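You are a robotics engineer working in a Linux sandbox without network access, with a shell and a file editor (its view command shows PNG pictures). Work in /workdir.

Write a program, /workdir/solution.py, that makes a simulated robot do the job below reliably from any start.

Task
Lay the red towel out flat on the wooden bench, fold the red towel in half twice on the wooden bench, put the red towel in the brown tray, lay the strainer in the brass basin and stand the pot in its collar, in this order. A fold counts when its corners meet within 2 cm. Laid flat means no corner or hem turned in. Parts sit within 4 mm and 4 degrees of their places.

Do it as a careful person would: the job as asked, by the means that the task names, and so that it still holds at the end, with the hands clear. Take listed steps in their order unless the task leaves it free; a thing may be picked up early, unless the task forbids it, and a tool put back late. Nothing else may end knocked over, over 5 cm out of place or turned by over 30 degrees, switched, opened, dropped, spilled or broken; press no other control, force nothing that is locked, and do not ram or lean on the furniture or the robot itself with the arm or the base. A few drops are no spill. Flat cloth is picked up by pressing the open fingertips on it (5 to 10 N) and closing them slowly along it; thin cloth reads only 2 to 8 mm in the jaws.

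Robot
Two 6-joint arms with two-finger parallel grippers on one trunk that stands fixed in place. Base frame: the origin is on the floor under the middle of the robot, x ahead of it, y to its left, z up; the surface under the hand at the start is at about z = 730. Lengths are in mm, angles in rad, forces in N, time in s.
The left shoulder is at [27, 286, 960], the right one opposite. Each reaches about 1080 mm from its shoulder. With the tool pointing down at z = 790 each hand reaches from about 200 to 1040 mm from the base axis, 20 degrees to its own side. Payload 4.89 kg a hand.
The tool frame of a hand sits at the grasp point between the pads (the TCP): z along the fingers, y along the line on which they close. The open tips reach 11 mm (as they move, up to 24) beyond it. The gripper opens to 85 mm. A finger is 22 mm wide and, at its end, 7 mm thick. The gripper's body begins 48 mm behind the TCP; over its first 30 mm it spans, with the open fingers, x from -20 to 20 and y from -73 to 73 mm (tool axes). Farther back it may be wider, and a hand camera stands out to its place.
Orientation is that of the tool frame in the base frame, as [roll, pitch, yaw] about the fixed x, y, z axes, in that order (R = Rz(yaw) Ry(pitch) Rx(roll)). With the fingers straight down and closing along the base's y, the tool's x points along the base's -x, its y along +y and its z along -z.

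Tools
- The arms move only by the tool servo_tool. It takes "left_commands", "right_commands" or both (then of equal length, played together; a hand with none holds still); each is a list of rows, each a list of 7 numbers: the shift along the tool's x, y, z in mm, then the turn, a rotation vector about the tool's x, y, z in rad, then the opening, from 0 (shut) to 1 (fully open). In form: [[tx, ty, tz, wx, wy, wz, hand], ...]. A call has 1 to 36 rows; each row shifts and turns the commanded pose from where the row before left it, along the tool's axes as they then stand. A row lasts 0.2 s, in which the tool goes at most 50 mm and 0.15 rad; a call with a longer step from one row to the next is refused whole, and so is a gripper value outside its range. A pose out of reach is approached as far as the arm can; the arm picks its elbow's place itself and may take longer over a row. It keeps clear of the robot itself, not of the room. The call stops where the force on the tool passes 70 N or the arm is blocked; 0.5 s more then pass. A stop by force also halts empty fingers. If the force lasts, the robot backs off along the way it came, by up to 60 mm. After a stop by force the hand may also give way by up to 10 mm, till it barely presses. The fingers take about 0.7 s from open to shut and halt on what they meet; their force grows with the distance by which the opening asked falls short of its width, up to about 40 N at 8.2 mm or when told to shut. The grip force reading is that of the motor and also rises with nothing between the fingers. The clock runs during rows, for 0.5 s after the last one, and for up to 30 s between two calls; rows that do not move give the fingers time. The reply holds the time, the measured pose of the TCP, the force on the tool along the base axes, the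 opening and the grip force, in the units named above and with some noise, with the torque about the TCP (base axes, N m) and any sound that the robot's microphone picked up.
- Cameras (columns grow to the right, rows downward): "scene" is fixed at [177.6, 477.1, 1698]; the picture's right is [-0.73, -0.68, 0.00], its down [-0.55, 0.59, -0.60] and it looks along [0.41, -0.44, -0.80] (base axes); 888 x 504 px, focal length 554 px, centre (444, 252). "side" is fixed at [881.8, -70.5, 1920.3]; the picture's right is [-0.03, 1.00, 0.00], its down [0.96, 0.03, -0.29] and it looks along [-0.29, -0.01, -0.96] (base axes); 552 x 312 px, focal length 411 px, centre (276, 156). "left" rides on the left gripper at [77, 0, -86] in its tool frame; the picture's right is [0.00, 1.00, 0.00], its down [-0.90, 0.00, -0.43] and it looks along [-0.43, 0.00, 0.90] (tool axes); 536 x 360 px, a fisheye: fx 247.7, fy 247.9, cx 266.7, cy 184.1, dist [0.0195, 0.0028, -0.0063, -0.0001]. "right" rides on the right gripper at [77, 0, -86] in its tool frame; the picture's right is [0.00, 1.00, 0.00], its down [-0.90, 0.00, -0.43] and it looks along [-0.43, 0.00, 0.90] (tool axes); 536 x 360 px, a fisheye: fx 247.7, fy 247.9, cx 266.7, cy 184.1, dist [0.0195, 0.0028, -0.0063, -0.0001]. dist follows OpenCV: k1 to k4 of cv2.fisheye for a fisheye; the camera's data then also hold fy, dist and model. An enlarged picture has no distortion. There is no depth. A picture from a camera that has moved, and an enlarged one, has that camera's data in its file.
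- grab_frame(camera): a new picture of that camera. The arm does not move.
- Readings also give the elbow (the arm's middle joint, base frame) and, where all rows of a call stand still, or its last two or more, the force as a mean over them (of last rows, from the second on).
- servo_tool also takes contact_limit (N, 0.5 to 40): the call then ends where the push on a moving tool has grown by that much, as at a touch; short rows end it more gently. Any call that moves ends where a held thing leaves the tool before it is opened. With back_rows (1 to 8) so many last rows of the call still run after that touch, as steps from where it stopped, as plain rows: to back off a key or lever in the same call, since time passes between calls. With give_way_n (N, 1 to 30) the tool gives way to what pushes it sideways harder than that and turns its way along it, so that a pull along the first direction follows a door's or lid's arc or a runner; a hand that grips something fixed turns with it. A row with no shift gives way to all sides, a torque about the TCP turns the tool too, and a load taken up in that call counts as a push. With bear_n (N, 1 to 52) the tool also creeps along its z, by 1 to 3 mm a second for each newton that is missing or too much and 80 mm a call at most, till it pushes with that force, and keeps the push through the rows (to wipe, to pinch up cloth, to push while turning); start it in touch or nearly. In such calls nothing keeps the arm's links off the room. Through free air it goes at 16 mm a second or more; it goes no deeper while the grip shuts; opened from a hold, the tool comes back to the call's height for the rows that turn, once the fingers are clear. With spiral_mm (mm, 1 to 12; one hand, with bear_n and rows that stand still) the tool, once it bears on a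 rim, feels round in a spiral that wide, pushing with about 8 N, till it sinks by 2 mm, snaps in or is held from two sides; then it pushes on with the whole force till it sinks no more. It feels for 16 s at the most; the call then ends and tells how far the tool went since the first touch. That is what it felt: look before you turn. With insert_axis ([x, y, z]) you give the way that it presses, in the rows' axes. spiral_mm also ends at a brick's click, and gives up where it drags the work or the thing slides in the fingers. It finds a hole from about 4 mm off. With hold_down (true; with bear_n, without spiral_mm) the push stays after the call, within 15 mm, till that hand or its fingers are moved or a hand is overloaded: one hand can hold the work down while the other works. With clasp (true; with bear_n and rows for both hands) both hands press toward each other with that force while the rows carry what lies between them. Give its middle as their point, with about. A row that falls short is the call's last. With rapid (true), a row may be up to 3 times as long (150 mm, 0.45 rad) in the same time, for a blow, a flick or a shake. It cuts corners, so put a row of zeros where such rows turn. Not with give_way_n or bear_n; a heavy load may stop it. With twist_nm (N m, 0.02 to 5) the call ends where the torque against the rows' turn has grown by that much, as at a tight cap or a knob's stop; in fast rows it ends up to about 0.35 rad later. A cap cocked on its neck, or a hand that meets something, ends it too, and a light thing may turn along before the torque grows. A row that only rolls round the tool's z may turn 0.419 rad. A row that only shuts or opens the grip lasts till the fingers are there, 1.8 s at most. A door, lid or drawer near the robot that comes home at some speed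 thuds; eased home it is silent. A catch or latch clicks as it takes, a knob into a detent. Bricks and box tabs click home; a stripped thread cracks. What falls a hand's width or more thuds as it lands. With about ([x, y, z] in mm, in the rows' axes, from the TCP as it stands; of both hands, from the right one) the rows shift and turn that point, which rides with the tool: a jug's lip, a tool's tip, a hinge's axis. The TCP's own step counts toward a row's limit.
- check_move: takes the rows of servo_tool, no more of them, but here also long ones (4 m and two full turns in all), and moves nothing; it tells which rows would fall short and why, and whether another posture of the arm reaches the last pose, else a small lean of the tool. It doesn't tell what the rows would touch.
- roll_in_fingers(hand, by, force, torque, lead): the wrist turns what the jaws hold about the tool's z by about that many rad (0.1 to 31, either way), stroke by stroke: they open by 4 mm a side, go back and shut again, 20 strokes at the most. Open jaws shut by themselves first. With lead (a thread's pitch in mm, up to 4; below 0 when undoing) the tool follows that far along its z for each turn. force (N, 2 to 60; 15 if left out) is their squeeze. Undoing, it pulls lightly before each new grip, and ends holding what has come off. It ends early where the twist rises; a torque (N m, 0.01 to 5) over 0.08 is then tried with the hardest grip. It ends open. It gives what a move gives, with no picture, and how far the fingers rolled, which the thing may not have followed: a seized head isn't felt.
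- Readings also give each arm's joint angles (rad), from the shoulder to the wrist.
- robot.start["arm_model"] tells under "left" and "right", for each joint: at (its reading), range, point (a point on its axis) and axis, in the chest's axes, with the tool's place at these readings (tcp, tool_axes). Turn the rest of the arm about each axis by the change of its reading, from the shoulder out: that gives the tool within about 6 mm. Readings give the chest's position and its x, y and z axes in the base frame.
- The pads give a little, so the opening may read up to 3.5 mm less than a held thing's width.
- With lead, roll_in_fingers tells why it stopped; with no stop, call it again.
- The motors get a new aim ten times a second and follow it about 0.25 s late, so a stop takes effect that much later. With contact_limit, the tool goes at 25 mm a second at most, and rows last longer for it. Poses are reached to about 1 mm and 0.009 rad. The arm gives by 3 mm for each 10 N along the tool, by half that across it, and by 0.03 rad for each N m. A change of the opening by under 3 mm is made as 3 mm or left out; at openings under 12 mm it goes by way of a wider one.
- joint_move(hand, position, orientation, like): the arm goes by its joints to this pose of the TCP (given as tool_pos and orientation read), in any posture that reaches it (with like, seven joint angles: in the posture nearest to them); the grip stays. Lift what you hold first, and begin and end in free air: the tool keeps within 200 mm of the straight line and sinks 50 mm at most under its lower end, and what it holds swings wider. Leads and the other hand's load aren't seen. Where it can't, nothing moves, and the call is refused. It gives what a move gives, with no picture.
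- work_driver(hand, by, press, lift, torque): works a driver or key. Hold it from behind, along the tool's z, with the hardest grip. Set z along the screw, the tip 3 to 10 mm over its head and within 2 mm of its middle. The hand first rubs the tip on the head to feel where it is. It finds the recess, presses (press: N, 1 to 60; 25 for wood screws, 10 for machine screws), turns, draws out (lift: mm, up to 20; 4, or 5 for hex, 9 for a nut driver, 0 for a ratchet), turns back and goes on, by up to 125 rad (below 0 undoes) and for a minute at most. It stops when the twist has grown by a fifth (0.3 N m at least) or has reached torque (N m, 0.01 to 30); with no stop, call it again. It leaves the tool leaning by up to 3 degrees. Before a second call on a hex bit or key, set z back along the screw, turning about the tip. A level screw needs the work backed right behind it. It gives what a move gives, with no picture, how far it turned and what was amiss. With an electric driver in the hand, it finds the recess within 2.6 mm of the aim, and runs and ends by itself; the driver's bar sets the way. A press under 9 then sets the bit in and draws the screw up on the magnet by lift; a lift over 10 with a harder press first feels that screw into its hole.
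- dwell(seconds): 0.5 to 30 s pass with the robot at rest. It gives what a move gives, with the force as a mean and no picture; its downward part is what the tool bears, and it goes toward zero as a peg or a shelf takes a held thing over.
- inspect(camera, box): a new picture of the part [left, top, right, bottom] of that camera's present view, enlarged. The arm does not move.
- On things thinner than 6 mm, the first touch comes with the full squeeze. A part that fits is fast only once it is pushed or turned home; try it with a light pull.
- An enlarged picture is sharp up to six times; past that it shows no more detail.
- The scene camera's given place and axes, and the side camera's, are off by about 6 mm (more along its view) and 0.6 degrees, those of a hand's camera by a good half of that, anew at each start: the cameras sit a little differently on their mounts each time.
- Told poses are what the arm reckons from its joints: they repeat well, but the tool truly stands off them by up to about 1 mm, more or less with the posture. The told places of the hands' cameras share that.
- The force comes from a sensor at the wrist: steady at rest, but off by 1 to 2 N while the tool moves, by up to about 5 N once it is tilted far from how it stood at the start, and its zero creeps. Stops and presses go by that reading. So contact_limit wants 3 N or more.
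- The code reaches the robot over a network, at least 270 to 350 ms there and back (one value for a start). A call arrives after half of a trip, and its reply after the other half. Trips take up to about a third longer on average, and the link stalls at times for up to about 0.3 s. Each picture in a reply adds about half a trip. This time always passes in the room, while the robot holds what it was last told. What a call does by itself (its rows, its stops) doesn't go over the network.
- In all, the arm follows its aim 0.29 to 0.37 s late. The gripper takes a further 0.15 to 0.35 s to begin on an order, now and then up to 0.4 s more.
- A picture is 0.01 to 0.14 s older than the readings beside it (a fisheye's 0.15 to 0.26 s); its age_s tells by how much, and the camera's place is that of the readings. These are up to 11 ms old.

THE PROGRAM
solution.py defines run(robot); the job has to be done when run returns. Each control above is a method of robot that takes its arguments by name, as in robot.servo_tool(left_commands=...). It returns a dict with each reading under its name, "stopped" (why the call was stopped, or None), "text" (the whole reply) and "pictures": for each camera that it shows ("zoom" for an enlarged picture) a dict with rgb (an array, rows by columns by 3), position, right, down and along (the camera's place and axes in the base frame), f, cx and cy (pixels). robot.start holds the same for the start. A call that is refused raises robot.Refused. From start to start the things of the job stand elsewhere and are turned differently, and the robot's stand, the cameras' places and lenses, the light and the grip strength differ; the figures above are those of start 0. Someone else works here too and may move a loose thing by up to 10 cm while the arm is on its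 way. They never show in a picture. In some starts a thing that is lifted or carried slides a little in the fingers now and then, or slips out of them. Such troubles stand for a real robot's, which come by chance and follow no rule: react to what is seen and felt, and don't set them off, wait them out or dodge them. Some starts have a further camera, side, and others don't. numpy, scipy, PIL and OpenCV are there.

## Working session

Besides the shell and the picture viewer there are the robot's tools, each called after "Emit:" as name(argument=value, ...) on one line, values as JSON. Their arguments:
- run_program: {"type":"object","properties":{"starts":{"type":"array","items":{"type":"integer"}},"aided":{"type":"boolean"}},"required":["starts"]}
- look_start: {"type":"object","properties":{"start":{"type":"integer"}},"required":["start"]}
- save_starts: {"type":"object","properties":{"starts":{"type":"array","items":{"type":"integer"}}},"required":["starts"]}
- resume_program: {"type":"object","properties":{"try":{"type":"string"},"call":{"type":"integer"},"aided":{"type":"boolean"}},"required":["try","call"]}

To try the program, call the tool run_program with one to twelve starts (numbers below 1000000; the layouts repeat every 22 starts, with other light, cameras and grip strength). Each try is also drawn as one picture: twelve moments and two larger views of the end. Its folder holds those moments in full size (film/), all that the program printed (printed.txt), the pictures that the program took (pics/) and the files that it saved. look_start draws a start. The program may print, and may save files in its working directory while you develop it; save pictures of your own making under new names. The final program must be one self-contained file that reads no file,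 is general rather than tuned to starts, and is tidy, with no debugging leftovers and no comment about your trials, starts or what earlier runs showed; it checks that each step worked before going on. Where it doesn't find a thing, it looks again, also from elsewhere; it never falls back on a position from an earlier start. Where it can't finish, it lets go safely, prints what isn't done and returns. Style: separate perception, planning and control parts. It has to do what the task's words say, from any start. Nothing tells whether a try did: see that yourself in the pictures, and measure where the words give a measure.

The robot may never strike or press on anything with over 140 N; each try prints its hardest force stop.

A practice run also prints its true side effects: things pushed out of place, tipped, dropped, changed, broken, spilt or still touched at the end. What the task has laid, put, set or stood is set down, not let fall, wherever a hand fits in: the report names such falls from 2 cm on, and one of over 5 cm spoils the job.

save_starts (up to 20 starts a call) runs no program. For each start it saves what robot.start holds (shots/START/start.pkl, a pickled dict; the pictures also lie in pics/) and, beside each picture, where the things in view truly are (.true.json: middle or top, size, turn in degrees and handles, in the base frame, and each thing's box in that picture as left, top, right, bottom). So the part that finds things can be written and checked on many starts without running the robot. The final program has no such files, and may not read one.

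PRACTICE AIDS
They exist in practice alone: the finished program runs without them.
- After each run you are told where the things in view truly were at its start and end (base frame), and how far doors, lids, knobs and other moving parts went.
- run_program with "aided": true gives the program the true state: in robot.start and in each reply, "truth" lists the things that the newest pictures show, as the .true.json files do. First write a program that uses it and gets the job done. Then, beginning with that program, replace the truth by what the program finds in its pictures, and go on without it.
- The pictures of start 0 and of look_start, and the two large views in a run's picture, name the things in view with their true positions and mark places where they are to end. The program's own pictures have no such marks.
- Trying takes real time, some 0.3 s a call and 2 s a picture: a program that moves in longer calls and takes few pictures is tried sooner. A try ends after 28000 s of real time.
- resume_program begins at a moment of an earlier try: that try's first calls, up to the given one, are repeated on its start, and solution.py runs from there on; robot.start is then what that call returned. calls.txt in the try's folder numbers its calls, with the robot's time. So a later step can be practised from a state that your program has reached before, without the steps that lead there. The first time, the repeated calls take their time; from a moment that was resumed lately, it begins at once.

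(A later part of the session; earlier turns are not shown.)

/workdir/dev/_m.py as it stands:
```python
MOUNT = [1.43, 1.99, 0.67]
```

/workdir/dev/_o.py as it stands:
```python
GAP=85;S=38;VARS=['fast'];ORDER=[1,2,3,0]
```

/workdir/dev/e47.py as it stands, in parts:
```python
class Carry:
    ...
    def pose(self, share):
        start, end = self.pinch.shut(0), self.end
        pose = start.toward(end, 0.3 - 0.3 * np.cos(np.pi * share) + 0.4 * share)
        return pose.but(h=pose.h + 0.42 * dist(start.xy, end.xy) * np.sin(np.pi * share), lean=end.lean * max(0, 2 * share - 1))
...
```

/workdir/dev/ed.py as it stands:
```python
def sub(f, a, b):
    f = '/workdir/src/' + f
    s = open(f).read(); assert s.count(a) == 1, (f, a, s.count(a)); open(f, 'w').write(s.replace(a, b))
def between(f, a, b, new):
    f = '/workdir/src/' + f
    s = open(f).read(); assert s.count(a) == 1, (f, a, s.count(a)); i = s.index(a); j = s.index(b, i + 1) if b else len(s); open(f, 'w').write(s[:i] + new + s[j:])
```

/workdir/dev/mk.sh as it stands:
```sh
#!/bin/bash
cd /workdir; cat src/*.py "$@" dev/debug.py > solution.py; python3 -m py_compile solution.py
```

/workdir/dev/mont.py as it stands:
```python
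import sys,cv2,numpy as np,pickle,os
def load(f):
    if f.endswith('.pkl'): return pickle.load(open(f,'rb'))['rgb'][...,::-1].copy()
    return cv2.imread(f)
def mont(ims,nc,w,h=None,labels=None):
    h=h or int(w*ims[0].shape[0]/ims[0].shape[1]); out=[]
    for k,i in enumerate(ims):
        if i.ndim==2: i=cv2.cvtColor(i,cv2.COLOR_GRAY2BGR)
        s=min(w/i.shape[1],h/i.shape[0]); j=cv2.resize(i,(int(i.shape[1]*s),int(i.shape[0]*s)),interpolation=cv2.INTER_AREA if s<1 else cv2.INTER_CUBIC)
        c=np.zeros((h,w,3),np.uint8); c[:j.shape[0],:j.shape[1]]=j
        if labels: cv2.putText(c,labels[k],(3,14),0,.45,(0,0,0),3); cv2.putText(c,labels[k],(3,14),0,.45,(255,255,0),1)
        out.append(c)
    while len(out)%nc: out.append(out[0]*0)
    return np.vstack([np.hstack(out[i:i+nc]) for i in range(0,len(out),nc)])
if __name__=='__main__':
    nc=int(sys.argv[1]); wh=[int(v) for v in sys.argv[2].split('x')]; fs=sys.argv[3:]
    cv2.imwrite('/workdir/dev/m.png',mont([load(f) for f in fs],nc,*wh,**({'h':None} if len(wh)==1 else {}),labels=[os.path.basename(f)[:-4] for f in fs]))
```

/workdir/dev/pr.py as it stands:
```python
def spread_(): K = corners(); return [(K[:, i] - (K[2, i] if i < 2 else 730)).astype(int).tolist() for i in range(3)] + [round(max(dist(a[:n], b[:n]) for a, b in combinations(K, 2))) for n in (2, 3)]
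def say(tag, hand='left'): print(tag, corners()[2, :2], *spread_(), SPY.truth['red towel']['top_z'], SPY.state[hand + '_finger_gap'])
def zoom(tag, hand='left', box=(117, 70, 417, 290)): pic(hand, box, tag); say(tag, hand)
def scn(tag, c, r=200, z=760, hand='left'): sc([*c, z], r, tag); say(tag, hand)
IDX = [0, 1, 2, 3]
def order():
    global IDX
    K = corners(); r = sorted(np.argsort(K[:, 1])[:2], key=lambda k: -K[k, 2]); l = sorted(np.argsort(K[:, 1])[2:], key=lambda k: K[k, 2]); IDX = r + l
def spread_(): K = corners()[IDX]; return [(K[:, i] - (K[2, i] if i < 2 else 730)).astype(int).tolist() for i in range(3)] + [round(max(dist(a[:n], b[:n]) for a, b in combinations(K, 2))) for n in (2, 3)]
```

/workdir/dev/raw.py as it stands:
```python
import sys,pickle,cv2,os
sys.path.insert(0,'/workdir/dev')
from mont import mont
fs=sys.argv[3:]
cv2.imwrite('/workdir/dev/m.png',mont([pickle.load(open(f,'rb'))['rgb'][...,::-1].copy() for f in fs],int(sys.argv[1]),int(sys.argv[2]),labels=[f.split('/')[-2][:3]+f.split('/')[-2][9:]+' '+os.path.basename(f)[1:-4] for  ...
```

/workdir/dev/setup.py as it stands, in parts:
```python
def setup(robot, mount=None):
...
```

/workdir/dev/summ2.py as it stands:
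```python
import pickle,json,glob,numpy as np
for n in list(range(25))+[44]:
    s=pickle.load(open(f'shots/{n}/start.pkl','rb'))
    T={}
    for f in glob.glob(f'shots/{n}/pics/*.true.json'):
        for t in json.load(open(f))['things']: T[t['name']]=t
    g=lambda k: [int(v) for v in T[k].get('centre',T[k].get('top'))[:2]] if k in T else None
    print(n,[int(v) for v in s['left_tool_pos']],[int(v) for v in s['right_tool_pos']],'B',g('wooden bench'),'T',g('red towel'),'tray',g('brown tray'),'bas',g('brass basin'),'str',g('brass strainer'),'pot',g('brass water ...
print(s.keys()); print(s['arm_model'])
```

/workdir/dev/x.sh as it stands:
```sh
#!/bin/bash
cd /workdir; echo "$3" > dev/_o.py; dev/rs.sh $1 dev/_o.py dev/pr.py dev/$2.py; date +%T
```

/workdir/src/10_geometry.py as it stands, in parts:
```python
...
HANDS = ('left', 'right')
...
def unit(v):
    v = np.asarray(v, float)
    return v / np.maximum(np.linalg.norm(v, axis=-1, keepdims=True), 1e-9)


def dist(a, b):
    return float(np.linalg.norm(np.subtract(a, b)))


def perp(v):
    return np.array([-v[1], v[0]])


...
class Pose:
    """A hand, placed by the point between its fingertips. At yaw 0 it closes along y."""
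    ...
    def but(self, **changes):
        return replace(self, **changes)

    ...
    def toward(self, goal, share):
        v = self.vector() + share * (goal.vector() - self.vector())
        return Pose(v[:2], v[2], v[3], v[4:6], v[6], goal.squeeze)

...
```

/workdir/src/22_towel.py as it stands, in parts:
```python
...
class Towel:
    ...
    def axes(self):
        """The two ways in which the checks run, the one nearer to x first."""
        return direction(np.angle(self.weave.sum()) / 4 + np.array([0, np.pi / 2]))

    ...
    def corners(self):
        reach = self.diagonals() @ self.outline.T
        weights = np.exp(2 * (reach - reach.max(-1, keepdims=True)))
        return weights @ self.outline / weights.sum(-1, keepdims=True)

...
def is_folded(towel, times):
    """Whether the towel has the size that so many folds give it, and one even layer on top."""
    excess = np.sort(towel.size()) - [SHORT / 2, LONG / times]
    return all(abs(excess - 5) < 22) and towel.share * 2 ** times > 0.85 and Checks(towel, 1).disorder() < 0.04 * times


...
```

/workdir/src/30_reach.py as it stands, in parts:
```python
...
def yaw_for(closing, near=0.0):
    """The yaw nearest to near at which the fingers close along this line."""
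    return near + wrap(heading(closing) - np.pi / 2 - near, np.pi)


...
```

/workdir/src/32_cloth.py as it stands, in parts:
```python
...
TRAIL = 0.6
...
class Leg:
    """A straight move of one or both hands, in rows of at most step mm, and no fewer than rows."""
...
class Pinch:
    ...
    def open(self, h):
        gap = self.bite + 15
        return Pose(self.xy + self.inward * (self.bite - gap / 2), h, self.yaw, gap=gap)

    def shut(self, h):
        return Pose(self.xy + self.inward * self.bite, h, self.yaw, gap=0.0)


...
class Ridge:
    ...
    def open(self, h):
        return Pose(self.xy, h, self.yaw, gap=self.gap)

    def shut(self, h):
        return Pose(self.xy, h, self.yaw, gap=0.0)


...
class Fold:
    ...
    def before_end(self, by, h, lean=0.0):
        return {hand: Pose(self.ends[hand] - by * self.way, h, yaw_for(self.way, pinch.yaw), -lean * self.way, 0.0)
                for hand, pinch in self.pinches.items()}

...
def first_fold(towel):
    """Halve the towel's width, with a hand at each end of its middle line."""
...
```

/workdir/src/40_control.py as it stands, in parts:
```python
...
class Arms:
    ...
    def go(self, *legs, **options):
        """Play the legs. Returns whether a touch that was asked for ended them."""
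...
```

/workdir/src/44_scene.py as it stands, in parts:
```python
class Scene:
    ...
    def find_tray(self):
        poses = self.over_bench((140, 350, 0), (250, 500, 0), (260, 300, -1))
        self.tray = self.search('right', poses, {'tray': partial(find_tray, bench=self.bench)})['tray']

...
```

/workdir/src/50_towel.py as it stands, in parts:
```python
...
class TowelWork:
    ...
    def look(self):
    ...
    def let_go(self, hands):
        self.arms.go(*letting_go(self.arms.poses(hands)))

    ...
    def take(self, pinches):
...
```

```bash
cd /workdir && python3 dev/summ2.py | head -22; cat dev/e47.py dev/e49.py dev/e50.py dev/rs.sh; cat runs/076_*/printed.txt; sed -n 78,100p runs/084_start163/calls.txt | cut -c1-100
```

```text
0 [581, 152, 1004] [378, -630, 1019] B [728, -120] T [654, 333] tray [451, -402] bas [680, -301] str [707, -528] pot [827, -356] [0, 0, 0]
1 [546, 123, 984] [517, -431, 1087] B [728, -270] T [614, 176] tray [455, -458] bas [698, -500] str [824, -709] pot [838, -556] [0, 0, 0]
2 [607, 106, 1036] [321, -707, 1010] B [678, -270] T [581, 140] tray [416, -580] bas [656, -464] str [655, -636] pot [812, -636] [0, 0, 0]
3 [555, 77, 1066] [341, -701, 1014] B [678, -270] T [548, 148] tray [410, -521] bas [643, -453] str [672, -623] pot [804, -517] [0, 0, 0]
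4 [506, 313, 1089] [686, -211, 1012] B [828, -20] T [759, 406] tray [549, -268] bas [783, -236] str [791, -408] pot [932, -419] [0, 0, 0]
5 [585, 176, 1055] [649, -371, 1038] B [628, -170] T [515, 289] tray [355, -435] bas [586, -349] str [646, -577] pot [743, -405] [0, 0, 0]
6 [551, 100, 1006] [368, -703, 1028] B [678, -270] T [550, 152] tray [420, -506] bas [657, -364] str [648, -606] pot [810, -588] [0, 0, 0]
7 [472, -35, 1002] [479, -543, 1020] B [628, -370] T [537, 93] tray [343, -623] bas [590, -547] str [601, -719] pot [723, -694] [0, 0, 0]
8 [589, 121, 1065] [570, -498, 1009] B [678, -270] T [627, 179] tray [401, -517] bas [622, -408] str [714, -660] pot [821, -514] [0, 0, 9]
9 [643, 70, 990] [339, -694, 1033] B [728, -270] T [589, 153] tray [451, -518] bas [705, -394] str [690, -613] pot [826, -633] [0, 0, 0]
10 [523, 199, 1073] [511, -353, 1072] B [678, -170] T [560, 224] tray [404, -455] bas [641, -263] str [698, -571] pot [798, -407] [5, 0, 0]
11 [557, 48, 1050] [340, -741, 1001] B [678, -320] T [530, 144] tray [418, -618] bas [637, -505] str [643, -744] pot [758, -595] [0, 0, 0]
12 [559, 36, 1020] [331, -728, 985] B [728, -320] T [595, 97] tray [456, -517] bas [679, -539] str [680, -711] pot [834, -720] [0, 0, 0]
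13 [560, -18, 1005] [416, -858, 989] B [678, -320] T [591, 122] tray [399, -509] bas [655, -453] str [634, -756] pot [774, -618] [0, 4, 0]
14 [473, -39, 1008] [318, -734, 986] B [628, -320] T [494, 95] tray [362, -573] bas [592, -478] str [586, -686] pot [744, -608] [0, 0, 0]
15 [557, 55, 1023] [642, -479, 1052] B [678, -270] T [558, 185] tray [399, -504] bas [629, -437] str [658, -650] pot [813, -542] [0, 0, 13]
16 [649, 132, 1001] [635, -390, 1091] B [678, -170] T [547, 225] tray [419, -445] bas [645, -373] str [640, -529] pot [827, -474] [0, 0, 13]
17 [557, 60, 1027] [555, -477, 1075] B [728, -270] T [575, 161] tray [453, -531] bas [701, -401] str [707, -705] pot [872, -617] [0, 4, 11]
18 [560, 0, 1078] [536, -592, 1004] B [628, -270] T [496, 198] tray [374, -524] bas [606, -479] str [604, -651] pot [742, -665] [0, 0, 0]
19 [560, 30, 1076] [162, -778, 1003] B [678, -370] T [622, 61] tray [391, -663] bas [657, -512] str [628, -723] pot [787, -681] [0, 0, 0]
20 [645, 37, 1013] [611, -520, 1066] B [628, -320] T [521, 123] tray [371, -543] bas [591, -486] str [617, -677] pot [779, -635] [0, 0, 13]
21 [550, 105, 1055] [351, -681, 984] B [728, -220] T [590, 205] tray [448, -450] bas [704, -419] str [717, -655] pot [860, -576] [0, 0, 0]
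class Carry:
    def __init__(self, start, goal, hem, hem2):
        way = self.way = unit(goal - start)
        self.pinch = Pinch(start, facing(perp(hem), way), BITE).turned(0.0)
        back = facing(perp(hem2), way)
        self.end = Pose(goal - (BITE - OVER) * back, 15, yaw_for(back, self.pinch.yaw), -TRAIL * back, 0.0)
    def pose(self, share):
        start, end = self.pinch.shut(0), self.end
        pose = start.toward(end, 0.3 - 0.3 * np.cos(np.pi * share) + 0.4 * share)
        return pose.but(h=pose.h + 0.42 * dist(start.xy, end.xy) * np.sin(np.pi * share), lean=end.lean * max(0, 2 * share - 1))
    def legs(self, count=14): return [Leg({'left': self.pose((k + 1) / count)}) for k in range(count)]
def run(robot):
    w = setup(robot, MOUNT); a = w.arms; t = w.look(); C = t.corners(); E = C[0] + S * (C[1] - C[0]); H = unit(C[1] - C[0]); plan = Carry(*E, *H)
    w.take({'left': plan.pinch}); scn('took', E[0], 120); L = plan.legs(); a.go(*L[:7]); scn('mid', t.middle, 160, 800); a.go(*L[7:]); c = t.middle + [0, 100]; zoom('end'); w.let_go(['left']); 
    a.go(w.parked); scn('open', c, 130)
    w.stroke([sweeping(C[0, 1] + s * H[1] - 66 * plan.way, plan.way, 0.05) for s in SW]); a.go(w.parked); scn('swept', c, 130)
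    near(w, C[0, 1], -.6, 'left', lean=.9); w.look()
def regrip(w, t, bite, lean, press):
    a = w.arms; H = 'right'; C = t.corners(); inward = facing(perp(unit(C[1, 0] - C[0, 0])), np.array([0, 1.])); mid = C[:, 0].mean(0)
    near_ = t.outline[abs((t.outline - mid) @ perp(inward)) < 12]; sp = mid + inward * ((near_ - mid) @ inward).min()
    yaw = yaw_for(inward, 0); gap = (bite + 14) / np.cos(lean)
    def at(g, h): return {H: Pose(sp + inward * (bite - g / 2 * np.cos(lean)), h + (g / 2 + 7) * np.sin(lean), yaw, lean * inward, g)}
    a.go({**w.parked, **at(gap, 80)}); f0 = a.force(H)[2]; a.go(Leg(at(gap, 12), step=30), Leg(at(gap, .5), step=6))
    h = a.pose(H).h - at(gap, 0)[H].h + 0.3 * (a.force(H)[2] - f0 - press); a.go(at(gap, h)); zoom('down', H, (187, 120, 347, 240))
    a.go(Leg(at(0, h), rows=10), at(0, h)); zoom('shut', H, (187, 120, 347, 240))
    p = at(0, 0)[H]; a.go(Leg({H: p.but(h=25)}, step=10), Leg({H: p.but(xy=p.xy - 40 * inward, h=50, lean=.9 * inward)}, step=15), Leg({H: p.but(xy=p.xy - 90 * inward, h=50, lean=.9 * inward)}, step=15)); zoom('drag', H, (187, 120, 347, 240))
    a.go(Leg({H: p.but(xy=p.xy - 110 * inward, h=12, lean=.6 * inward)}, step=15)); w.let_go([H]); c = t.middle - 110 * inward; w.spot = c; t = w.look(); say(f'== {bite} {lean} {press}', H); return t
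def run(robot):
    w = setup(robot, MOUNT); t = w.look(); say('start')
    for v in VARS: t = regrip(w, t, *v)
def run(robot):
    w = setup(robot, MOUNT); t = w.look(); say('start'); bite, lean, press = 24, .15, 10
    a = w.arms; H = 'right'; C = t.corners(); inward = facing(perp(unit(C[1, 0] - C[0, 0])), np.array([0, 1.])); sp = C[:, 0].mean(0)
    pin = Pinch(sp, inward, 23).turned(0); global PRESS; PRESS = 12; w.take({H: pin}); tr = w.scene.tray; up = tr.axes()[1]
    def P(y, h, lean=.9): return {H: Pose(tr.xy + y * up, h, tr.yaw, lean * up, 0.0)}
    a.go(Leg({H: pin.shut(25)}, step=10), Leg(P(400, 40), step=20), Leg(P(190, 70), step=20)); scn('rim', tr.xy + [0, 150], 250, hand=H)
    a.go(Leg(P(60, 70), step=15)); scn('over', tr.xy + [0, 100], 200, hand=H)
    a.go(Leg(P(-70, 60), step=15)); scn('over', tr.xy, 200, hand=H)
    a.go(Leg(P(-100, 19, .5), step=10)); w.let_go([H]); a.go(w.parked); scn('end', tr.xy, 160, hand=H); w.at_tray = True; w.look()
#!/bin/bash
# rs.sh RUN exp.py : build with that run's left mount
cd /workdir
python3 - "$1" > dev/_m.py <<'PY'
import sys,glob,pickle
print('MOUNT =', pickle.load(open(sorted(glob.glob(f'/workdir/runs/{sys.argv[1]}/p*.pkl'))[-1],'rb'))['truth']['mount']['left'][:3].round(2).tolist())
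PY
shift; dev/mk.sh dev/_m.py dev/setup.py "$@"
took [503. 207.] [3, 0, 0, 6] [-383, -8, 0, -367] [20, 23, 9, 9] 383 383 766.0 4.0
mid [503. 207.] [10, 0, 0, 14] [-236, -8, 0, -218] [146, 23, 9, 134] 236 273 892.0 3.6
end [503. 207.] [8, 0, 0, 16] [-67, -9, 0, -61] [34, 24, 9, 24] 67 72 772.0 3.6
open [503. 208.] [1, -3, 0, 14] [-21, 2, 0, -28] [30, 11, 8, 23] 34 37 760.0 85.1
78 243.7 s servo_tool
79 250.3 s servo_tool
80 253.9 s servo_tool
81 254.2 s inspect
82 257.2 s servo_tool
83 257.4 s inspect
84 261.2 s servo_tool
85 261.4 s inspect
86 265.7 s servo_tool
87 267.8 s servo_tool
88 278.5 s servo_tool
89 278.8 s grab_frame
90 284.7 s servo_tool
91 285.0 s inspect
92 288.7 s servo_tool
93 290.6 s servo_tool
94 294.9 s servo_tool
95 295.2 s inspect
96 300.1 s servo_tool
97 302.3 s servo_tool
98 312.5 s servo_tool
99 312.8 s grab_frame
100 317.9 s servo_tool
```

View /workdir/start0/pics/000_scene.png

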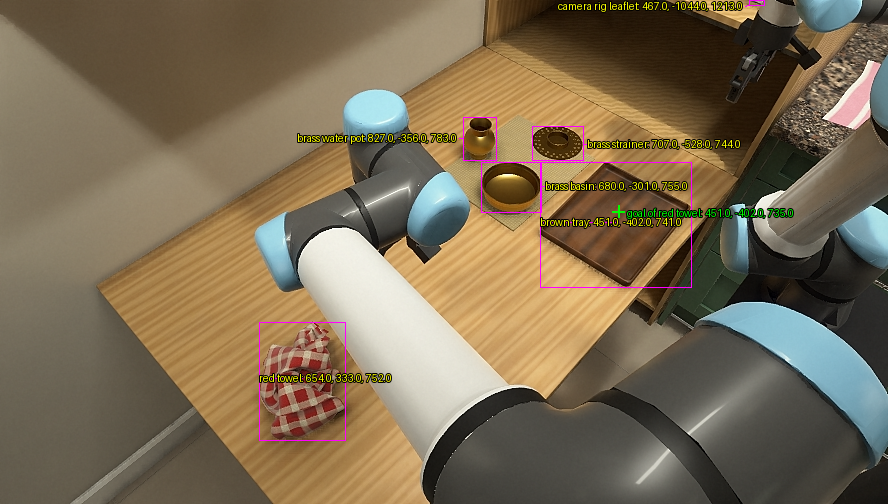

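```bash
cd /workdir && cat > dev/e55.py <<'EOF'
def run(robot):
    global IDX
    w = setup(robot, MOUNT); a = w.arms; w.scene.find_tray(); t = w.look(); tr = w.scene.tray
    K = corners(); c = K[:, :2] - K[:, :2].mean(0); IDX = [np.argmax(c @ s) for s in ([-1, -1], [1, -1], [1, 1], [-1, 1])]; print(IDX)
    plan = first_fold(t); way, along = tr.axes(); span = dist(*(p.xy for p in plan.pinches.values()))
    r = tr.xy + (145 - OVER + 18) * along + 80 * way
    plan.way = way; plan.ends = {'right': r, 'left': r + span * along}
    def at(by, h, lean=0, up=22): P = plan.before_end(by, h, lean); P['right'] = P['right'].but(h=h + up); return P
    w.take(plan.pinches); d = 130
    a.go(Leg({h: p.shut(d + 45) for h, p in plan.pinches.items()}, step=20), Leg(at(d + 120, d + 45, 0, 0), step=25), Leg(at(d + 120, d + 45, 0, 0), rows=4)); scn('hang', r - 200 * way + 150 * along, 260, 800)
    a.go(Leg(at(d + 50, d + 25, 0, 0), step=48), Leg(at(d - 60, d - 65, .3, 10), step=48), Leg(at(20, 22, TRAIL), step=16), Leg(at(0, 12, TRAIL), step=10))
    w.let_go(HANDS); a.go(w.parked); scn('laid', r - 60 * way + 150 * along, 260)
    w.last_seen = r - 60 * way + 190 * along; t = w.look(); is_folded(t, 1)
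EOF
dev/x.sh 084_start163 e55 "OVER=48"
```

```text
11:46:29
```

Emit:
resume_program(try="084_start163", call=85, aided=true)

```text
start 163: the program ran to its end; ended at 303 s after 18 calls; force stops 0; side effects: none; picture: runs/089_start163/film.png
truly, at the start (base frame, mm): red towel middle [589.0, 153.0, 752.0], its own corners [[663.0, 59.0, 731.0], [564.0, 172.0, 733.0], [507.0, 108.0, 731.0], [686.0, 178.0, 731.0]], 20% lying open; wooden bench top [728.0, -270.0, 730.0], turned 90.0 degrees; towel tray top [451.0, -518.0, 735.0], turned -92.0 degrees; brass basin middle [705.0, -394.0, 755.0], turned -30.0 degrees; brass strainer middle [690.0, -613.0, 744.0], turned -91.0 degrees; brass water pot middle [826.0, -633.0, 783.0], turned -2.0 degrees; reed mat middle [728.0, -535.0, 732.0], turned -90.0 degrees; brown tray middle [451.0, -518.0, 741.0], turned -92.0 degrees
truly, at the end (base frame, mm): red towel middle [468.0, -208.0, 735.0], its own corners [[398.0, -4.0, 741.0], [402.0, -404.0, 747.0], [404.0, -409.0, 747.0], [400.0, -4.0, 731.0]], 50% lying open; wooden bench top [728.0, -270.0, 730.0], turned 90.0 degrees; towel tray top [451.0, -518.0, 735.0], turned -92.0 degrees; brass basin middle [705.0, -394.0, 755.0], turned -30.0 degrees; brass strainer middle [690.0, -613.0, 744.0], turned -91.0 degrees; brass water pot middle [826.0, -633.0, 783.0], turned -2.0 degrees
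[np.int64(1), np.int64(2), np.int64(3), np.int64(0)]
hang [ 269. -408.] [-13, -8, 0, -12] [-404, -405, 0, 4] [51, 44, 42, 43] 409 409 919.0 2.3
laid [ 404. -409.] [2, 4, 0, -2] [-400, -405, 0, 0] [17, 17, 1, 11] 405 405 758.0 85.3
```

```bash
cd /workdir; cat runs/089_start163/log.txt | cut -c1-200; tail -4 runs/089_start163/calls.txt; python3 dev/raw.py 3 450 runs/089_start163/p*sc.pkl $(ls runs/089_start163/p*.pkl | tail -1)
```

```text
== find_tray
  [5] t=264.4 r [524.9, -530.1, 304.3] F[0.0, 0.1, 0.0] g84.8 
pic 1 find_tray [[420, 236, 737], [414, -172, 731], [703, -181, 731], [711, 227, 733]] 1.0 744.0
  [10] t=268.8 l [646.1, 39.8, 406.9] F[-0.2, -1.0, -0.1] g85.3 r [519.9, -429.7, 261.8] F[-0.4, -1.2, -0.8] g84.8 
pic 2 find_tray [[420, 236, 737], [414, -172, 731], [703, -181, 731], [711, 227, 733]] 1.0 744.0
  [16] t=273.6 l [565.0, 216.0, 131.7] F[0.6, -0.3, 0.2] g38.0 r [556.4, -163.2, 131.7] F[-0.2, -0.6, -0.5] g38.5 
  [18] t=275.8 l [564.1, 216.4, 24.3] F[0.3, 0.1, 1.8] g38.0 r [555.6, -162.1, 24.5] F[-0.5, 0.1, 3.8] g38.5 
  [34] t=282.7 l [564.4, 215.6, 30.5] F[0.5, -0.3, -0.3] g2.3 r [555.8, -162.5, 30.6] F[0.0, 0.4, -1.1] g2.3 
  [49] t=289.3 l [279.2, -15.2, 199.4] F[0.7, 0.3, -0.1] g2.3 r [287.3, -394.1, 198.2] F[-0.2, -0.6, 0.7] g2.3 
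pic 3 hang [[265, 1, 773], [264, -407, 781], [269, -408, 774], [277, -3, 772]] 0.1 919.0
  [61] t=293.5 l [543.2, -16.5, 30.7] F[-0.3, -1.8, 0.5] g2.3 r [544.0, -394.5, 55.2] F[-1.4, -1.0, 1.2] g2.3 
  [65] t=295.5 l [582.6, -17.0, 93.9] F[-0.5, -1.7, -1.1] g24.4 r [582.8, -394.7, 118.6] F[-1.2, -0.7, 0.3] g24.4 
  [67] t=299.7 l [520.1, 510.5, 261.8] F[0.2, -0.4, -0.1] g85.3 r [520.7, -429.5, 260.8] F[-0.1, -0.3, -0.4] g84.8 
pic 4 laid [[398, -4, 741], [402, -404, 747], [404, -409, 747], [400, -4, 731]] 0.5 758.0
  [70] t=302.5 l [520.1, 510.2, 260.9] F[1.2, -0.6, -0.3] g85.3 r [535.1, -204.7, 405.2] F[0.3, -0.2, 0.0] g84.8 
pic 5 laid [[398, -4, 741], [402, -404, 747], [404, -409, 747], [400, -4, 731]] 0.5 758.0
-- is_folded (1, np.True_, array([153., 412.]), np.float64(0.507), np.float64(0.005))
100 299.7 s servo_tool
101 300.0 s inspect
102 302.5 s servo_tool
103 302.8 s inspectTraceback (most recent call last):
  File "/workdir/dev/raw.py", line 5, in <module>
    cv2.imwrite('/workdir/dev/m.png',mont([pickle.load(open(f,'rb'))['rgb'][...,::-1].copy() for f in fs],int(sys.argv[1]),int(sys.argv[2]),labels=[f.split('/')[-2][:3]+f.split('/')[-2][9:]+' '+os.path.basename(f)[1:-4] for f in fs]))
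                                                       ~~~~^^^^^^^^
FileNotFoundError: [Errno 2] No such file or directory: 'runs/089_start163/p*sc.pkl'
```

View /workdir/dev/m.png

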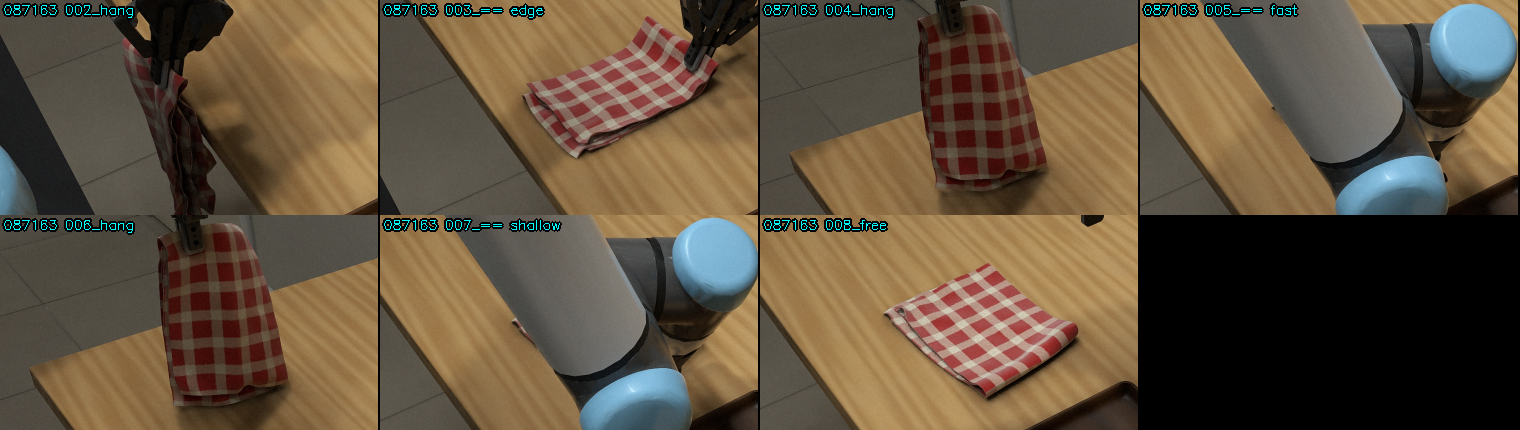

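```bash
cd /workdir && python3 dev/raw.py 3 450 runs/089_start163/p00[345]*.pkl
```

```text
(no output)
```

View /workdir/dev/m.png

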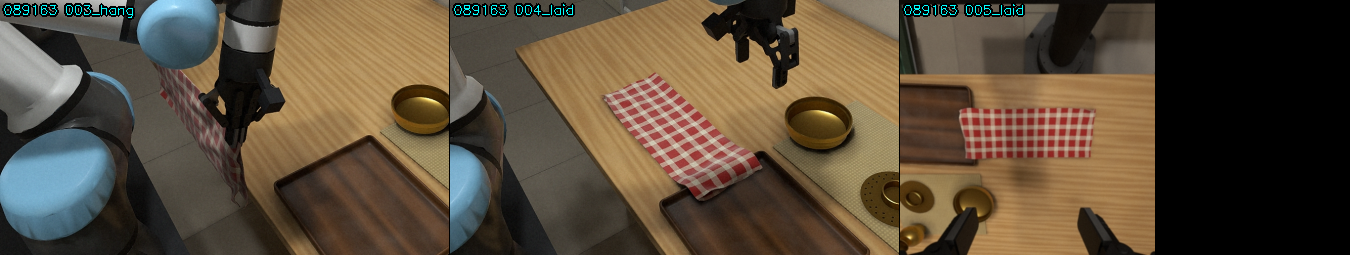

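```bash
cd /workdir && cat > dev/e56.py <<'EOF'
L = .95
def jaws(lower_xy, lower_h, way, gap, lean=L):
    """pose by the pad edge of the lower fingertip"""
    return Pose(lower_xy + gap / 2 * np.cos(lean) * way, lower_h + gap / 2 * np.sin(lean), yaw_for(way), lean * way, gap)
def bite(w, xy, way):
    a = w.arms; H = 'right'; J = lambda back, h, g: {H: jaws(xy - back * way, h, way, g)}
    a.go({**w.parked, **J(55, 90, G)}, Leg(J(50, 25, G), step=30), Leg(J(50, 12.5, G), step=8)); zoom('low', H, BOX)
    a.go(Leg(J(0, 12.5, G), step=8)); zoom('in', H, BOX); scn('in', xy, 110, 750, H)
    a.go(Leg(J(0, 20, G), step=5), Leg(J(-3, 26, 0), rows=6), Leg(J(-3, 26, 0), rows=2)); zoom('shut', H, BOX)
def run(robot):
    global IDX; IDX = ORDER
    w = setup(robot, MOUNT); a = w.arms; H = 'right'; K = corners()[IDX]; tr = w.scene.tray; across, along = tr.axes()
    A, Z = K[:2, :2].mean(0), K[2:, :2].mean(0); way = unit(Z - A)
    grip = A + S * -perp(way); grip += way * (145 - IN - (grip - tr.xy) @ along); b = (grip - A) @ way + 3; print('bite', b)
    bite(w, grip, way)
    start = a.pose(H); end = Pose(Z + S * -perp(way) - (b - OV) * way, 22, start.yaw, -L * way, 0.0); R = dist(start.xy, end.xy) / 2
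    def P(s):
        p = start.toward(end, 0.3 - 0.3 * np.cos(np.pi * s) + 0.4 * s)
        return {H: p.but(h=p.h + PEAK * R * np.sin(np.pi * s), lean=L * np.clip(1.6 - 3.2 * s, -1, 1) * way)}
    legs = [Leg(P((k + 1) / 20)) for k in range(20)]; c = (start.xy + end.xy) / 2
    a.go(*legs[:10]); scn('mid', c, 200, 800, H); a.go(*legs[10:16]); scn('late', c + 80 * way, 200, 800, H); zoom('late', H); a.go(*legs[16:]); zoom('end', H); w.let_go([H])
    a.go(w.parked); scn('open', c + 100 * way, 130, 750, H); w.last_seen = c + 100 * way; w.look()
EOF
dev/x.sh 084_start163 e56 "ORDER=[1,2,3,0];S=60;IN=12;OV=0;PEAK=.75;G=34;BOX=(167,110,367,250)"
```

```text
11:55:02
```

Emit:
resume_program(try="089_start163", call=103, aided=true)

```text
start 163: the program ran to its end; ended at 337 s after 22 calls; force stops 0; side effects: none; picture: runs/090_start163/film.png
truly, at the start (base frame, mm): red towel middle [589.0, 153.0, 752.0], its own corners [[663.0, 59.0, 731.0], [564.0, 172.0, 733.0], [507.0, 108.0, 731.0], [686.0, 178.0, 731.0]], 20% lying open; wooden bench top [728.0, -270.0, 730.0], turned 90.0 degrees; towel tray top [451.0, -518.0, 735.0], turned -92.0 degrees; brass basin middle [705.0, -394.0, 755.0], turned -30.0 degrees; brass strainer middle [690.0, -613.0, 744.0], turned -91.0 degrees; brass water pot middle [826.0, -633.0, 783.0], turned -2.0 degrees; reed mat middle [728.0, -535.0, 732.0], turned -90.0 degrees; brown tray middle [451.0, -518.0, 741.0], turned -92.0 degrees
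truly, at the end (base frame, mm): red towel middle [457.0, -118.0, 737.0], its own corners [[397.0, -3.0, 738.0], [418.0, -15.0, 758.0], [399.0, -170.0, 752.0], [400.0, -4.0, 731.0]], 31% lying open; wooden bench top [728.0, -270.0, 730.0], turned 90.0 degrees; towel tray top [451.0, -518.0, 735.0], turned -92.0 degrees; brass basin middle [705.0, -394.0, 755.0], turned -30.0 degrees; brass strainer middle [690.0, -613.0, 744.0], turned -91.0 degrees; brass water pot middle [826.0, -633.0, 783.0], turned -2.0 degrees; brown tray middle [451.0, -518.0, 741.0], turned -92.0 degrees; reed mat middle [728.0, -535.0, 732.0], turned -90.0 degrees
bite 21.903756150352425
low [ 404. -409.] [2, 4, 0, -2] [-400, -405, 0, 0] [17, 17, 1, 11] 405 405 758.0 33.5
in [ 408. -406.] [8, 8, 0, -2] [-388, -402, 0, 0] [13, 13, 1, 11] 402 402 769.0 33.5
in [ 408. -406.] [8, 8, 0, -2] [-388, -402, 0, 0] [13, 13, 1, 11] 402 402 769.0 33.5
shut [ 407. -408.] [13, 7, 0, -2] [-393, -404, 0, 0] [35, 17, 1, 11] 404 404 773.0 2.3
mid [ 398. -260.] [32, -2, 0, -2] [-219, -256, 0, 0] [155, 1, 1, 11] 256 270 903.0 2.3
late [ 405. -185.] [10, 5, 0, -2] [-53, -181, 0, 0] [96, 20, 1, 11] 181 182 841.0 2.1
late [ 405. -185.] [10, 5, 0, -2] [-53, -181, 0, 0] [96, 20, 1, 11] 181 182 841.0 2.1
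end [ 400. -171.] [13, 0, 0, -3] [-25, -167, 0, 1] [34, 22, 1, 6] 168 169 767.0 2.1
open [ 399. -170.] [18, -1, 0, -3] [-11, -166, 0, 1] [28, 22, 1, 8] 167 168 762.0 85.3
```

```bash
cd /workdir; grep -v ^pic runs/090_start163/log.txt | cut -c1-200; python3 dev/raw.py 5 320 runs/090_start163/p0*.pkl
```

```text
  [6] t=308.0 l [520.4, 509.6, 260.9] F[0.4, -0.4, -0.5] g85.3 r [463.0, -445.9, 39.7] F[0.2, -1.9, -1.9] g33.5 
  [11] t=310.8 r [462.9, -395.8, 41.0] F[0.0, -3.7, 0.3] g33.5 
  [22] t=314.6 r [462.8, -402.5, 40.7] F[0.8, 1.0, 5.1] g2.3 
  [36] t=319.2 r [460.4, -203.7, 179.9] F[0.5, -0.5, -0.3] g2.3 
  [48] t=323.2 r [459.2, -55.3, 115.9] F[-2.3, -0.8, -1.1] g2.1 
  [56] t=325.8 r [459.2, -6.4, 35.1] F[-1.1, -0.2, -0.5] g2.1 
  [63] t=328.1 r [458.4, 50.2, 84.2] F[-2.2, -0.6, 0.1] g23.7 
  [66] t=331.5 l [520.4, 509.7, 261.0] F[0.1, -0.3, 0.3] g85.3 r [520.8, -429.6, 260.8] F[0.8, 0.4, -0.3] g85.3 
  [70] t=336.1 l [524.6, -104.4, 403.1] F[0.1, -0.6, 0.1] g85.3 r [519.8, -429.7, 261.1] F[0.6, 0.1, 0.2] g85.3 
```

View /workdir/dev/m.png

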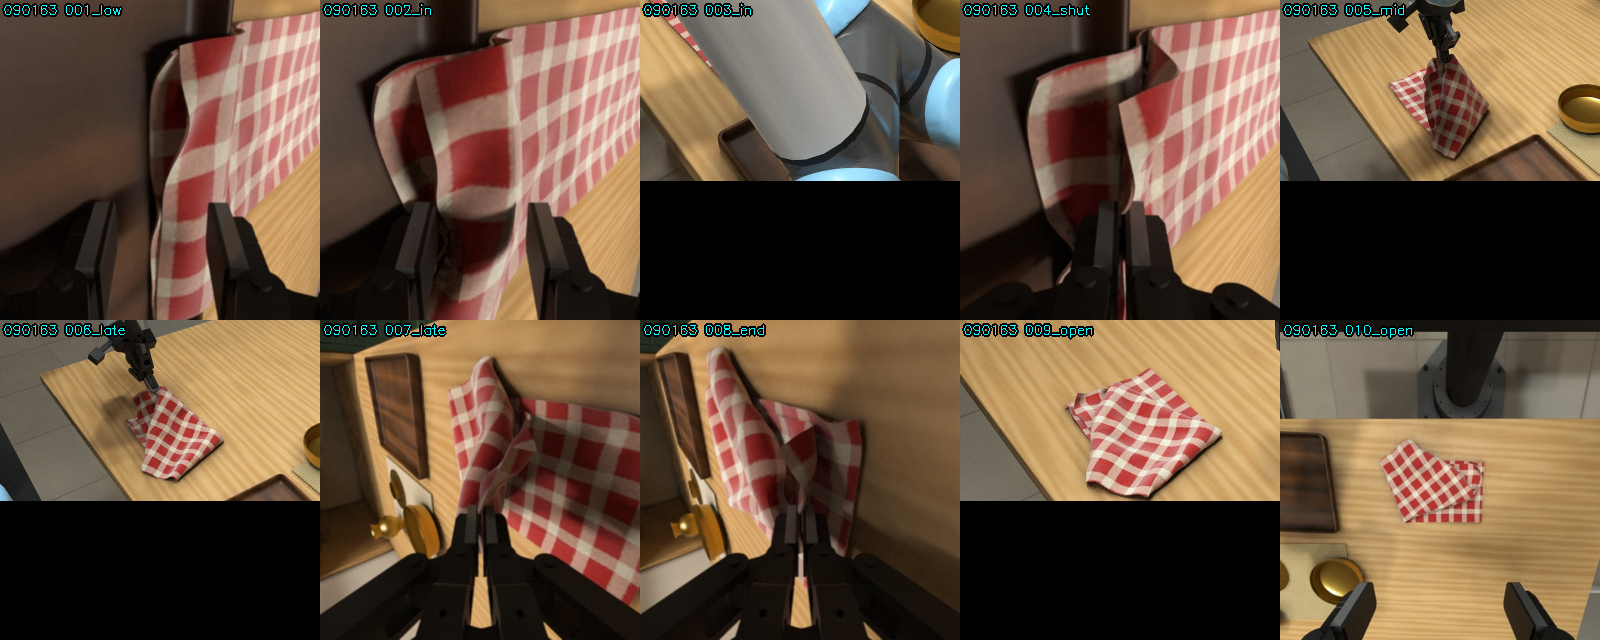

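```bash
cd /workdir && python3 - <<'EOF'
exec(open('dev/ed.py').read())
s=open('dev/e56.py').read()
i=s.index('def bite'); j=s.index('def run')
s=s[:i]+'''def bite(w, xy, way):
    a = w.arms; H = 'right'; J = lambda back, h, g, s=0: {H: jaws(xy - back * way - s * perp(way), h, way, g)}; s0 = 132 - S
    a.go({**w.parked, **J(55, 90, G, s0)}, Leg(J(45, 25, G, s0), step=30), Leg(J(45, 12, G, s0), step=8)); zoom('low', H, BOX)
    a.go(Leg(J(10, 12, G, s0), step=8), Leg(J(2, 20, G, s0), step=5)); zoom('in', H, BOX)
    a.go(Leg(J(0, 20, G), step=8)); zoom('slid', H, BOX)
    a.go(Leg(J(-3, 28, 0), rows=6), Leg(J(-3, 28, 0), rows=2)); zoom('shut', H, BOX)
'''+s[j:]
open('dev/e56.py','w').write(s)
EOF
dev/x.sh 084_start163 e56 "ORDER=[1,2,3,0];S=60;IN=10;OV=0;PEAK=.75;G=34;BOX=(167,110,367,250)"
```

```text
11:58:22
```

Emit:
resume_program(try="089_start163", call=103, aided=true)

```text
start 163: the program ran to its end; ended at 340 s after 23 calls; force stops 0; side effects: none; picture: runs/091_start163/film.png
truly, at the start (base frame, mm): red towel middle [589.0, 153.0, 752.0], its own corners [[663.0, 59.0, 731.0], [564.0, 172.0, 733.0], [507.0, 108.0, 731.0], [686.0, 178.0, 731.0]], 20% lying open; wooden bench top [728.0, -270.0, 730.0], turned 90.0 degrees; towel tray top [451.0, -518.0, 735.0], turned -92.0 degrees; brass basin middle [705.0, -394.0, 755.0], turned -30.0 degrees; brass strainer middle [690.0, -613.0, 744.0], turned -91.0 degrees; brass water pot middle [826.0, -633.0, 783.0], turned -2.0 degrees; reed mat middle [728.0, -535.0, 732.0], turned -90.0 degrees; brown tray middle [451.0, -518.0, 741.0], turned -92.0 degrees
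truly, at the end (base frame, mm): red towel middle [462.0, -102.0, 735.0], its own corners [[398.0, -3.0, 736.0], [420.0, -38.0, 734.0], [384.0, -14.0, 731.0], [401.0, -4.0, 731.0]], 27% lying open; wooden bench top [728.0, -270.0, 730.0], turned 90.0 degrees; towel tray top [451.0, -518.0, 735.0], turned -92.0 degrees; brass basin middle [705.0, -394.0, 755.0], turned -30.0 degrees; brass strainer middle [690.0, -613.0, 744.0], turned -91.0 degrees; brass water pot middle [826.0, -633.0, 783.0], turned -2.0 degrees; brown tray middle [451.0, -518.0, 741.0], turned -92.0 degrees; reed mat middle [728.0, -535.0, 732.0], turned -90.0 degrees
bite 23.903756150352397
low [ 404. -409.] [2, 4, 0, -2] [-400, -405, 0, 0] [17, 17, 1, 11] 405 405 758.0 33.5
in [ 408. -409.] [6, 8, 0, -2] [-400, -405, 0, 0] [17, 17, 1, 11] 405 405 768.0 33.5
slid [ 386. -391.] [-13, -15, 0, -1] [-383, -387, 0, 1] [34, 37, 1, 11] 388 389 779.0 33.5
shut [ 386. -394.] [-13, -15, 0, -1] [-385, -390, 0, 1] [31, 33, 1, 11] 391 392 775.0 2.9
mid [ 383. -202.] [44, -18, 0, -1] [-164, -198, 0, 1] [122, 167, 1, 11] 200 259 907.0 2.9
late [407. -37.] [43, 6, 0, -1] [-44, -33, 0, 1] [55, 79, 1, 11] 63 85 849.0 2.9
late [407. -37.] [42, 6, 0, -1] [-44, -33, 0, 1] [55, 80, 1, 11] 62 86 849.0 2.9
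end [384. -11.] [19, -17, 0, -2] [-34, -7, 0, 1] [4, 11, 1, 10] 45 46 776.0 2.9
open [384. -14.] [19, -17, 0, -3] [-34, -10, 0, 1] [4, 1, 1, 6] 43 43 750.0 84.8
```

```bash
cd /workdir; python3 dev/raw.py 5 320 runs/091_start163/p0*.pkl
```

```text
(no output)
```

View /workdir/dev/m.png

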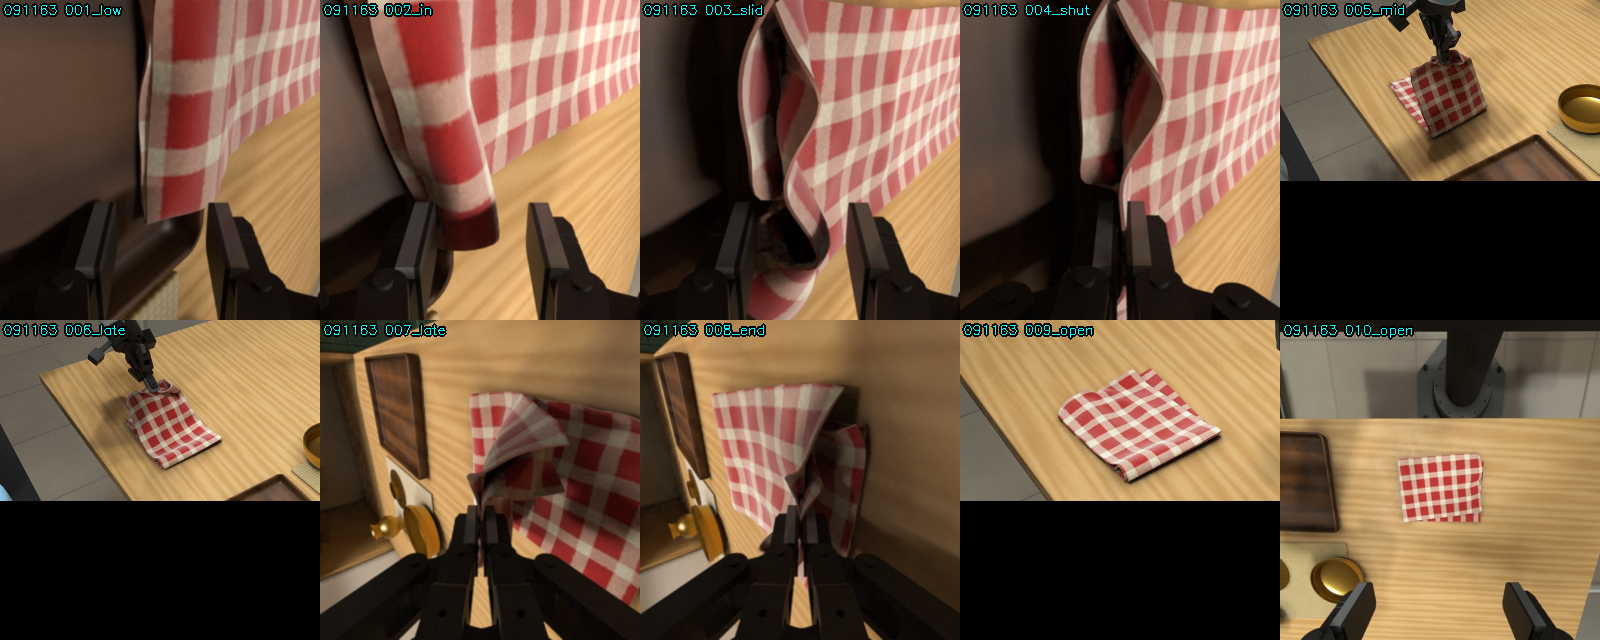

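```bash
cd /workdir && python3 - <<'EOF'
s=open('dev/e56.py').read()
s=s.replace("start = a.pose(H); end = Pose(Z + S * -perp(way)","start = a.pose(H); S2 = (start.xy - corners()[IDX][:2, :2].mean(0)) @ -perp(way) + 2; print('S2', S2); end = Pose(Z + S2 * -perp(way)")
s=s.replace("zoom('low', H, BOX)","pass").replace("zoom('in', H, BOX)","pass")
open('dev/e56.py','w').write(s)
EOF
dev/x.sh 084_start163 e56 "ORDER=[1,2,3,0];S=8;IN=10;OV=0;PEAK=.75;G=34;BOX=(167,110,367,250)"
```

```text
12:00:48
```

Emit:
resume_program(try="089_start163", call=103, aided=true)

```text
start 163: the program ran to its end; ended at 339 s after 21 calls; force stops 0; side effects: none; picture: runs/092_start163/film.png
truly, at the start (base frame, mm): red towel middle [589.0, 153.0, 752.0], its own corners [[663.0, 59.0, 731.0], [564.0, 172.0, 733.0], [507.0, 108.0, 731.0], [686.0, 178.0, 731.0]], 20% lying open; wooden bench top [728.0, -270.0, 730.0], turned 90.0 degrees; towel tray top [451.0, -518.0, 735.0], turned -92.0 degrees; brass basin middle [705.0, -394.0, 755.0], turned -30.0 degrees; brass strainer middle [690.0, -613.0, 744.0], turned -91.0 degrees; brass water pot middle [826.0, -633.0, 783.0], turned -2.0 degrees; reed mat middle [728.0, -535.0, 732.0], turned -90.0 degrees; brown tray middle [451.0, -518.0, 741.0], turned -92.0 degrees
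truly, at the end (base frame, mm): red towel middle [465.0, -101.0, 734.0], its own corners [[399.0, -2.0, 732.0], [395.0, -10.0, 737.0], [393.0, -7.0, 737.0], [402.0, -4.0, 731.0]], 26% lying open; wooden bench top [728.0, -270.0, 730.0], turned 90.0 degrees; towel tray top [451.0, -518.0, 735.0], turned -92.0 degrees; brass basin middle [705.0, -394.0, 755.0], turned -30.0 degrees; brass strainer middle [690.0, -613.0, 744.0], turned -91.0 degrees; brass water pot middle [826.0, -633.0, 783.0], turned -2.0 degrees; brown tray middle [451.0, -518.0, 741.0], turned -92.0 degrees; reed mat middle [728.0, -535.0, 732.0], turned -90.0 degrees
bite 24.420500820047007
slid [ 385. -391.] [-16, -17, 0, -2] [-383, -387, 0, 1] [34, 37, 1, 11] 388 389 776.0 33.5
shut [ 383. -395.] [-19, -19, 0, -2] [-387, -391, 0, 1] [33, 35, 1, 11] 392 393 778.0 2.3
S2 29.241066709052447
mid [ 392. -209.] [-9, -10, 0, -2] [-204, -205, 0, 0] [167, 173, 1, 11] 205 268 910.0 2.3
late [399. -67.] [-4, -3, 0, -2] [-67, -63, 0, 0] [107, 114, 1, 11] 67 129 845.0 2.3
late [399. -67.] [-4, -3, 0, -2] [-67, -63, 0, 0] [107, 114, 1, 11] 67 129 845.0 2.3
end [402. -18.] [-1, 0, 0, -3] [-18, -14, 0, 1] [29, 35, 1, 5] 19 37 766.0 2.3
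open [393.  -7.] [-7, -9, 0, -3] [-6, -3, 0, 2] [7, 7, 1, 2] 9 11 748.0 85.3
```

```bash
cd /workdir; python3 dev/raw.py 4 380 runs/092_start163/p0*.pkl
```

```text
(no output)
```

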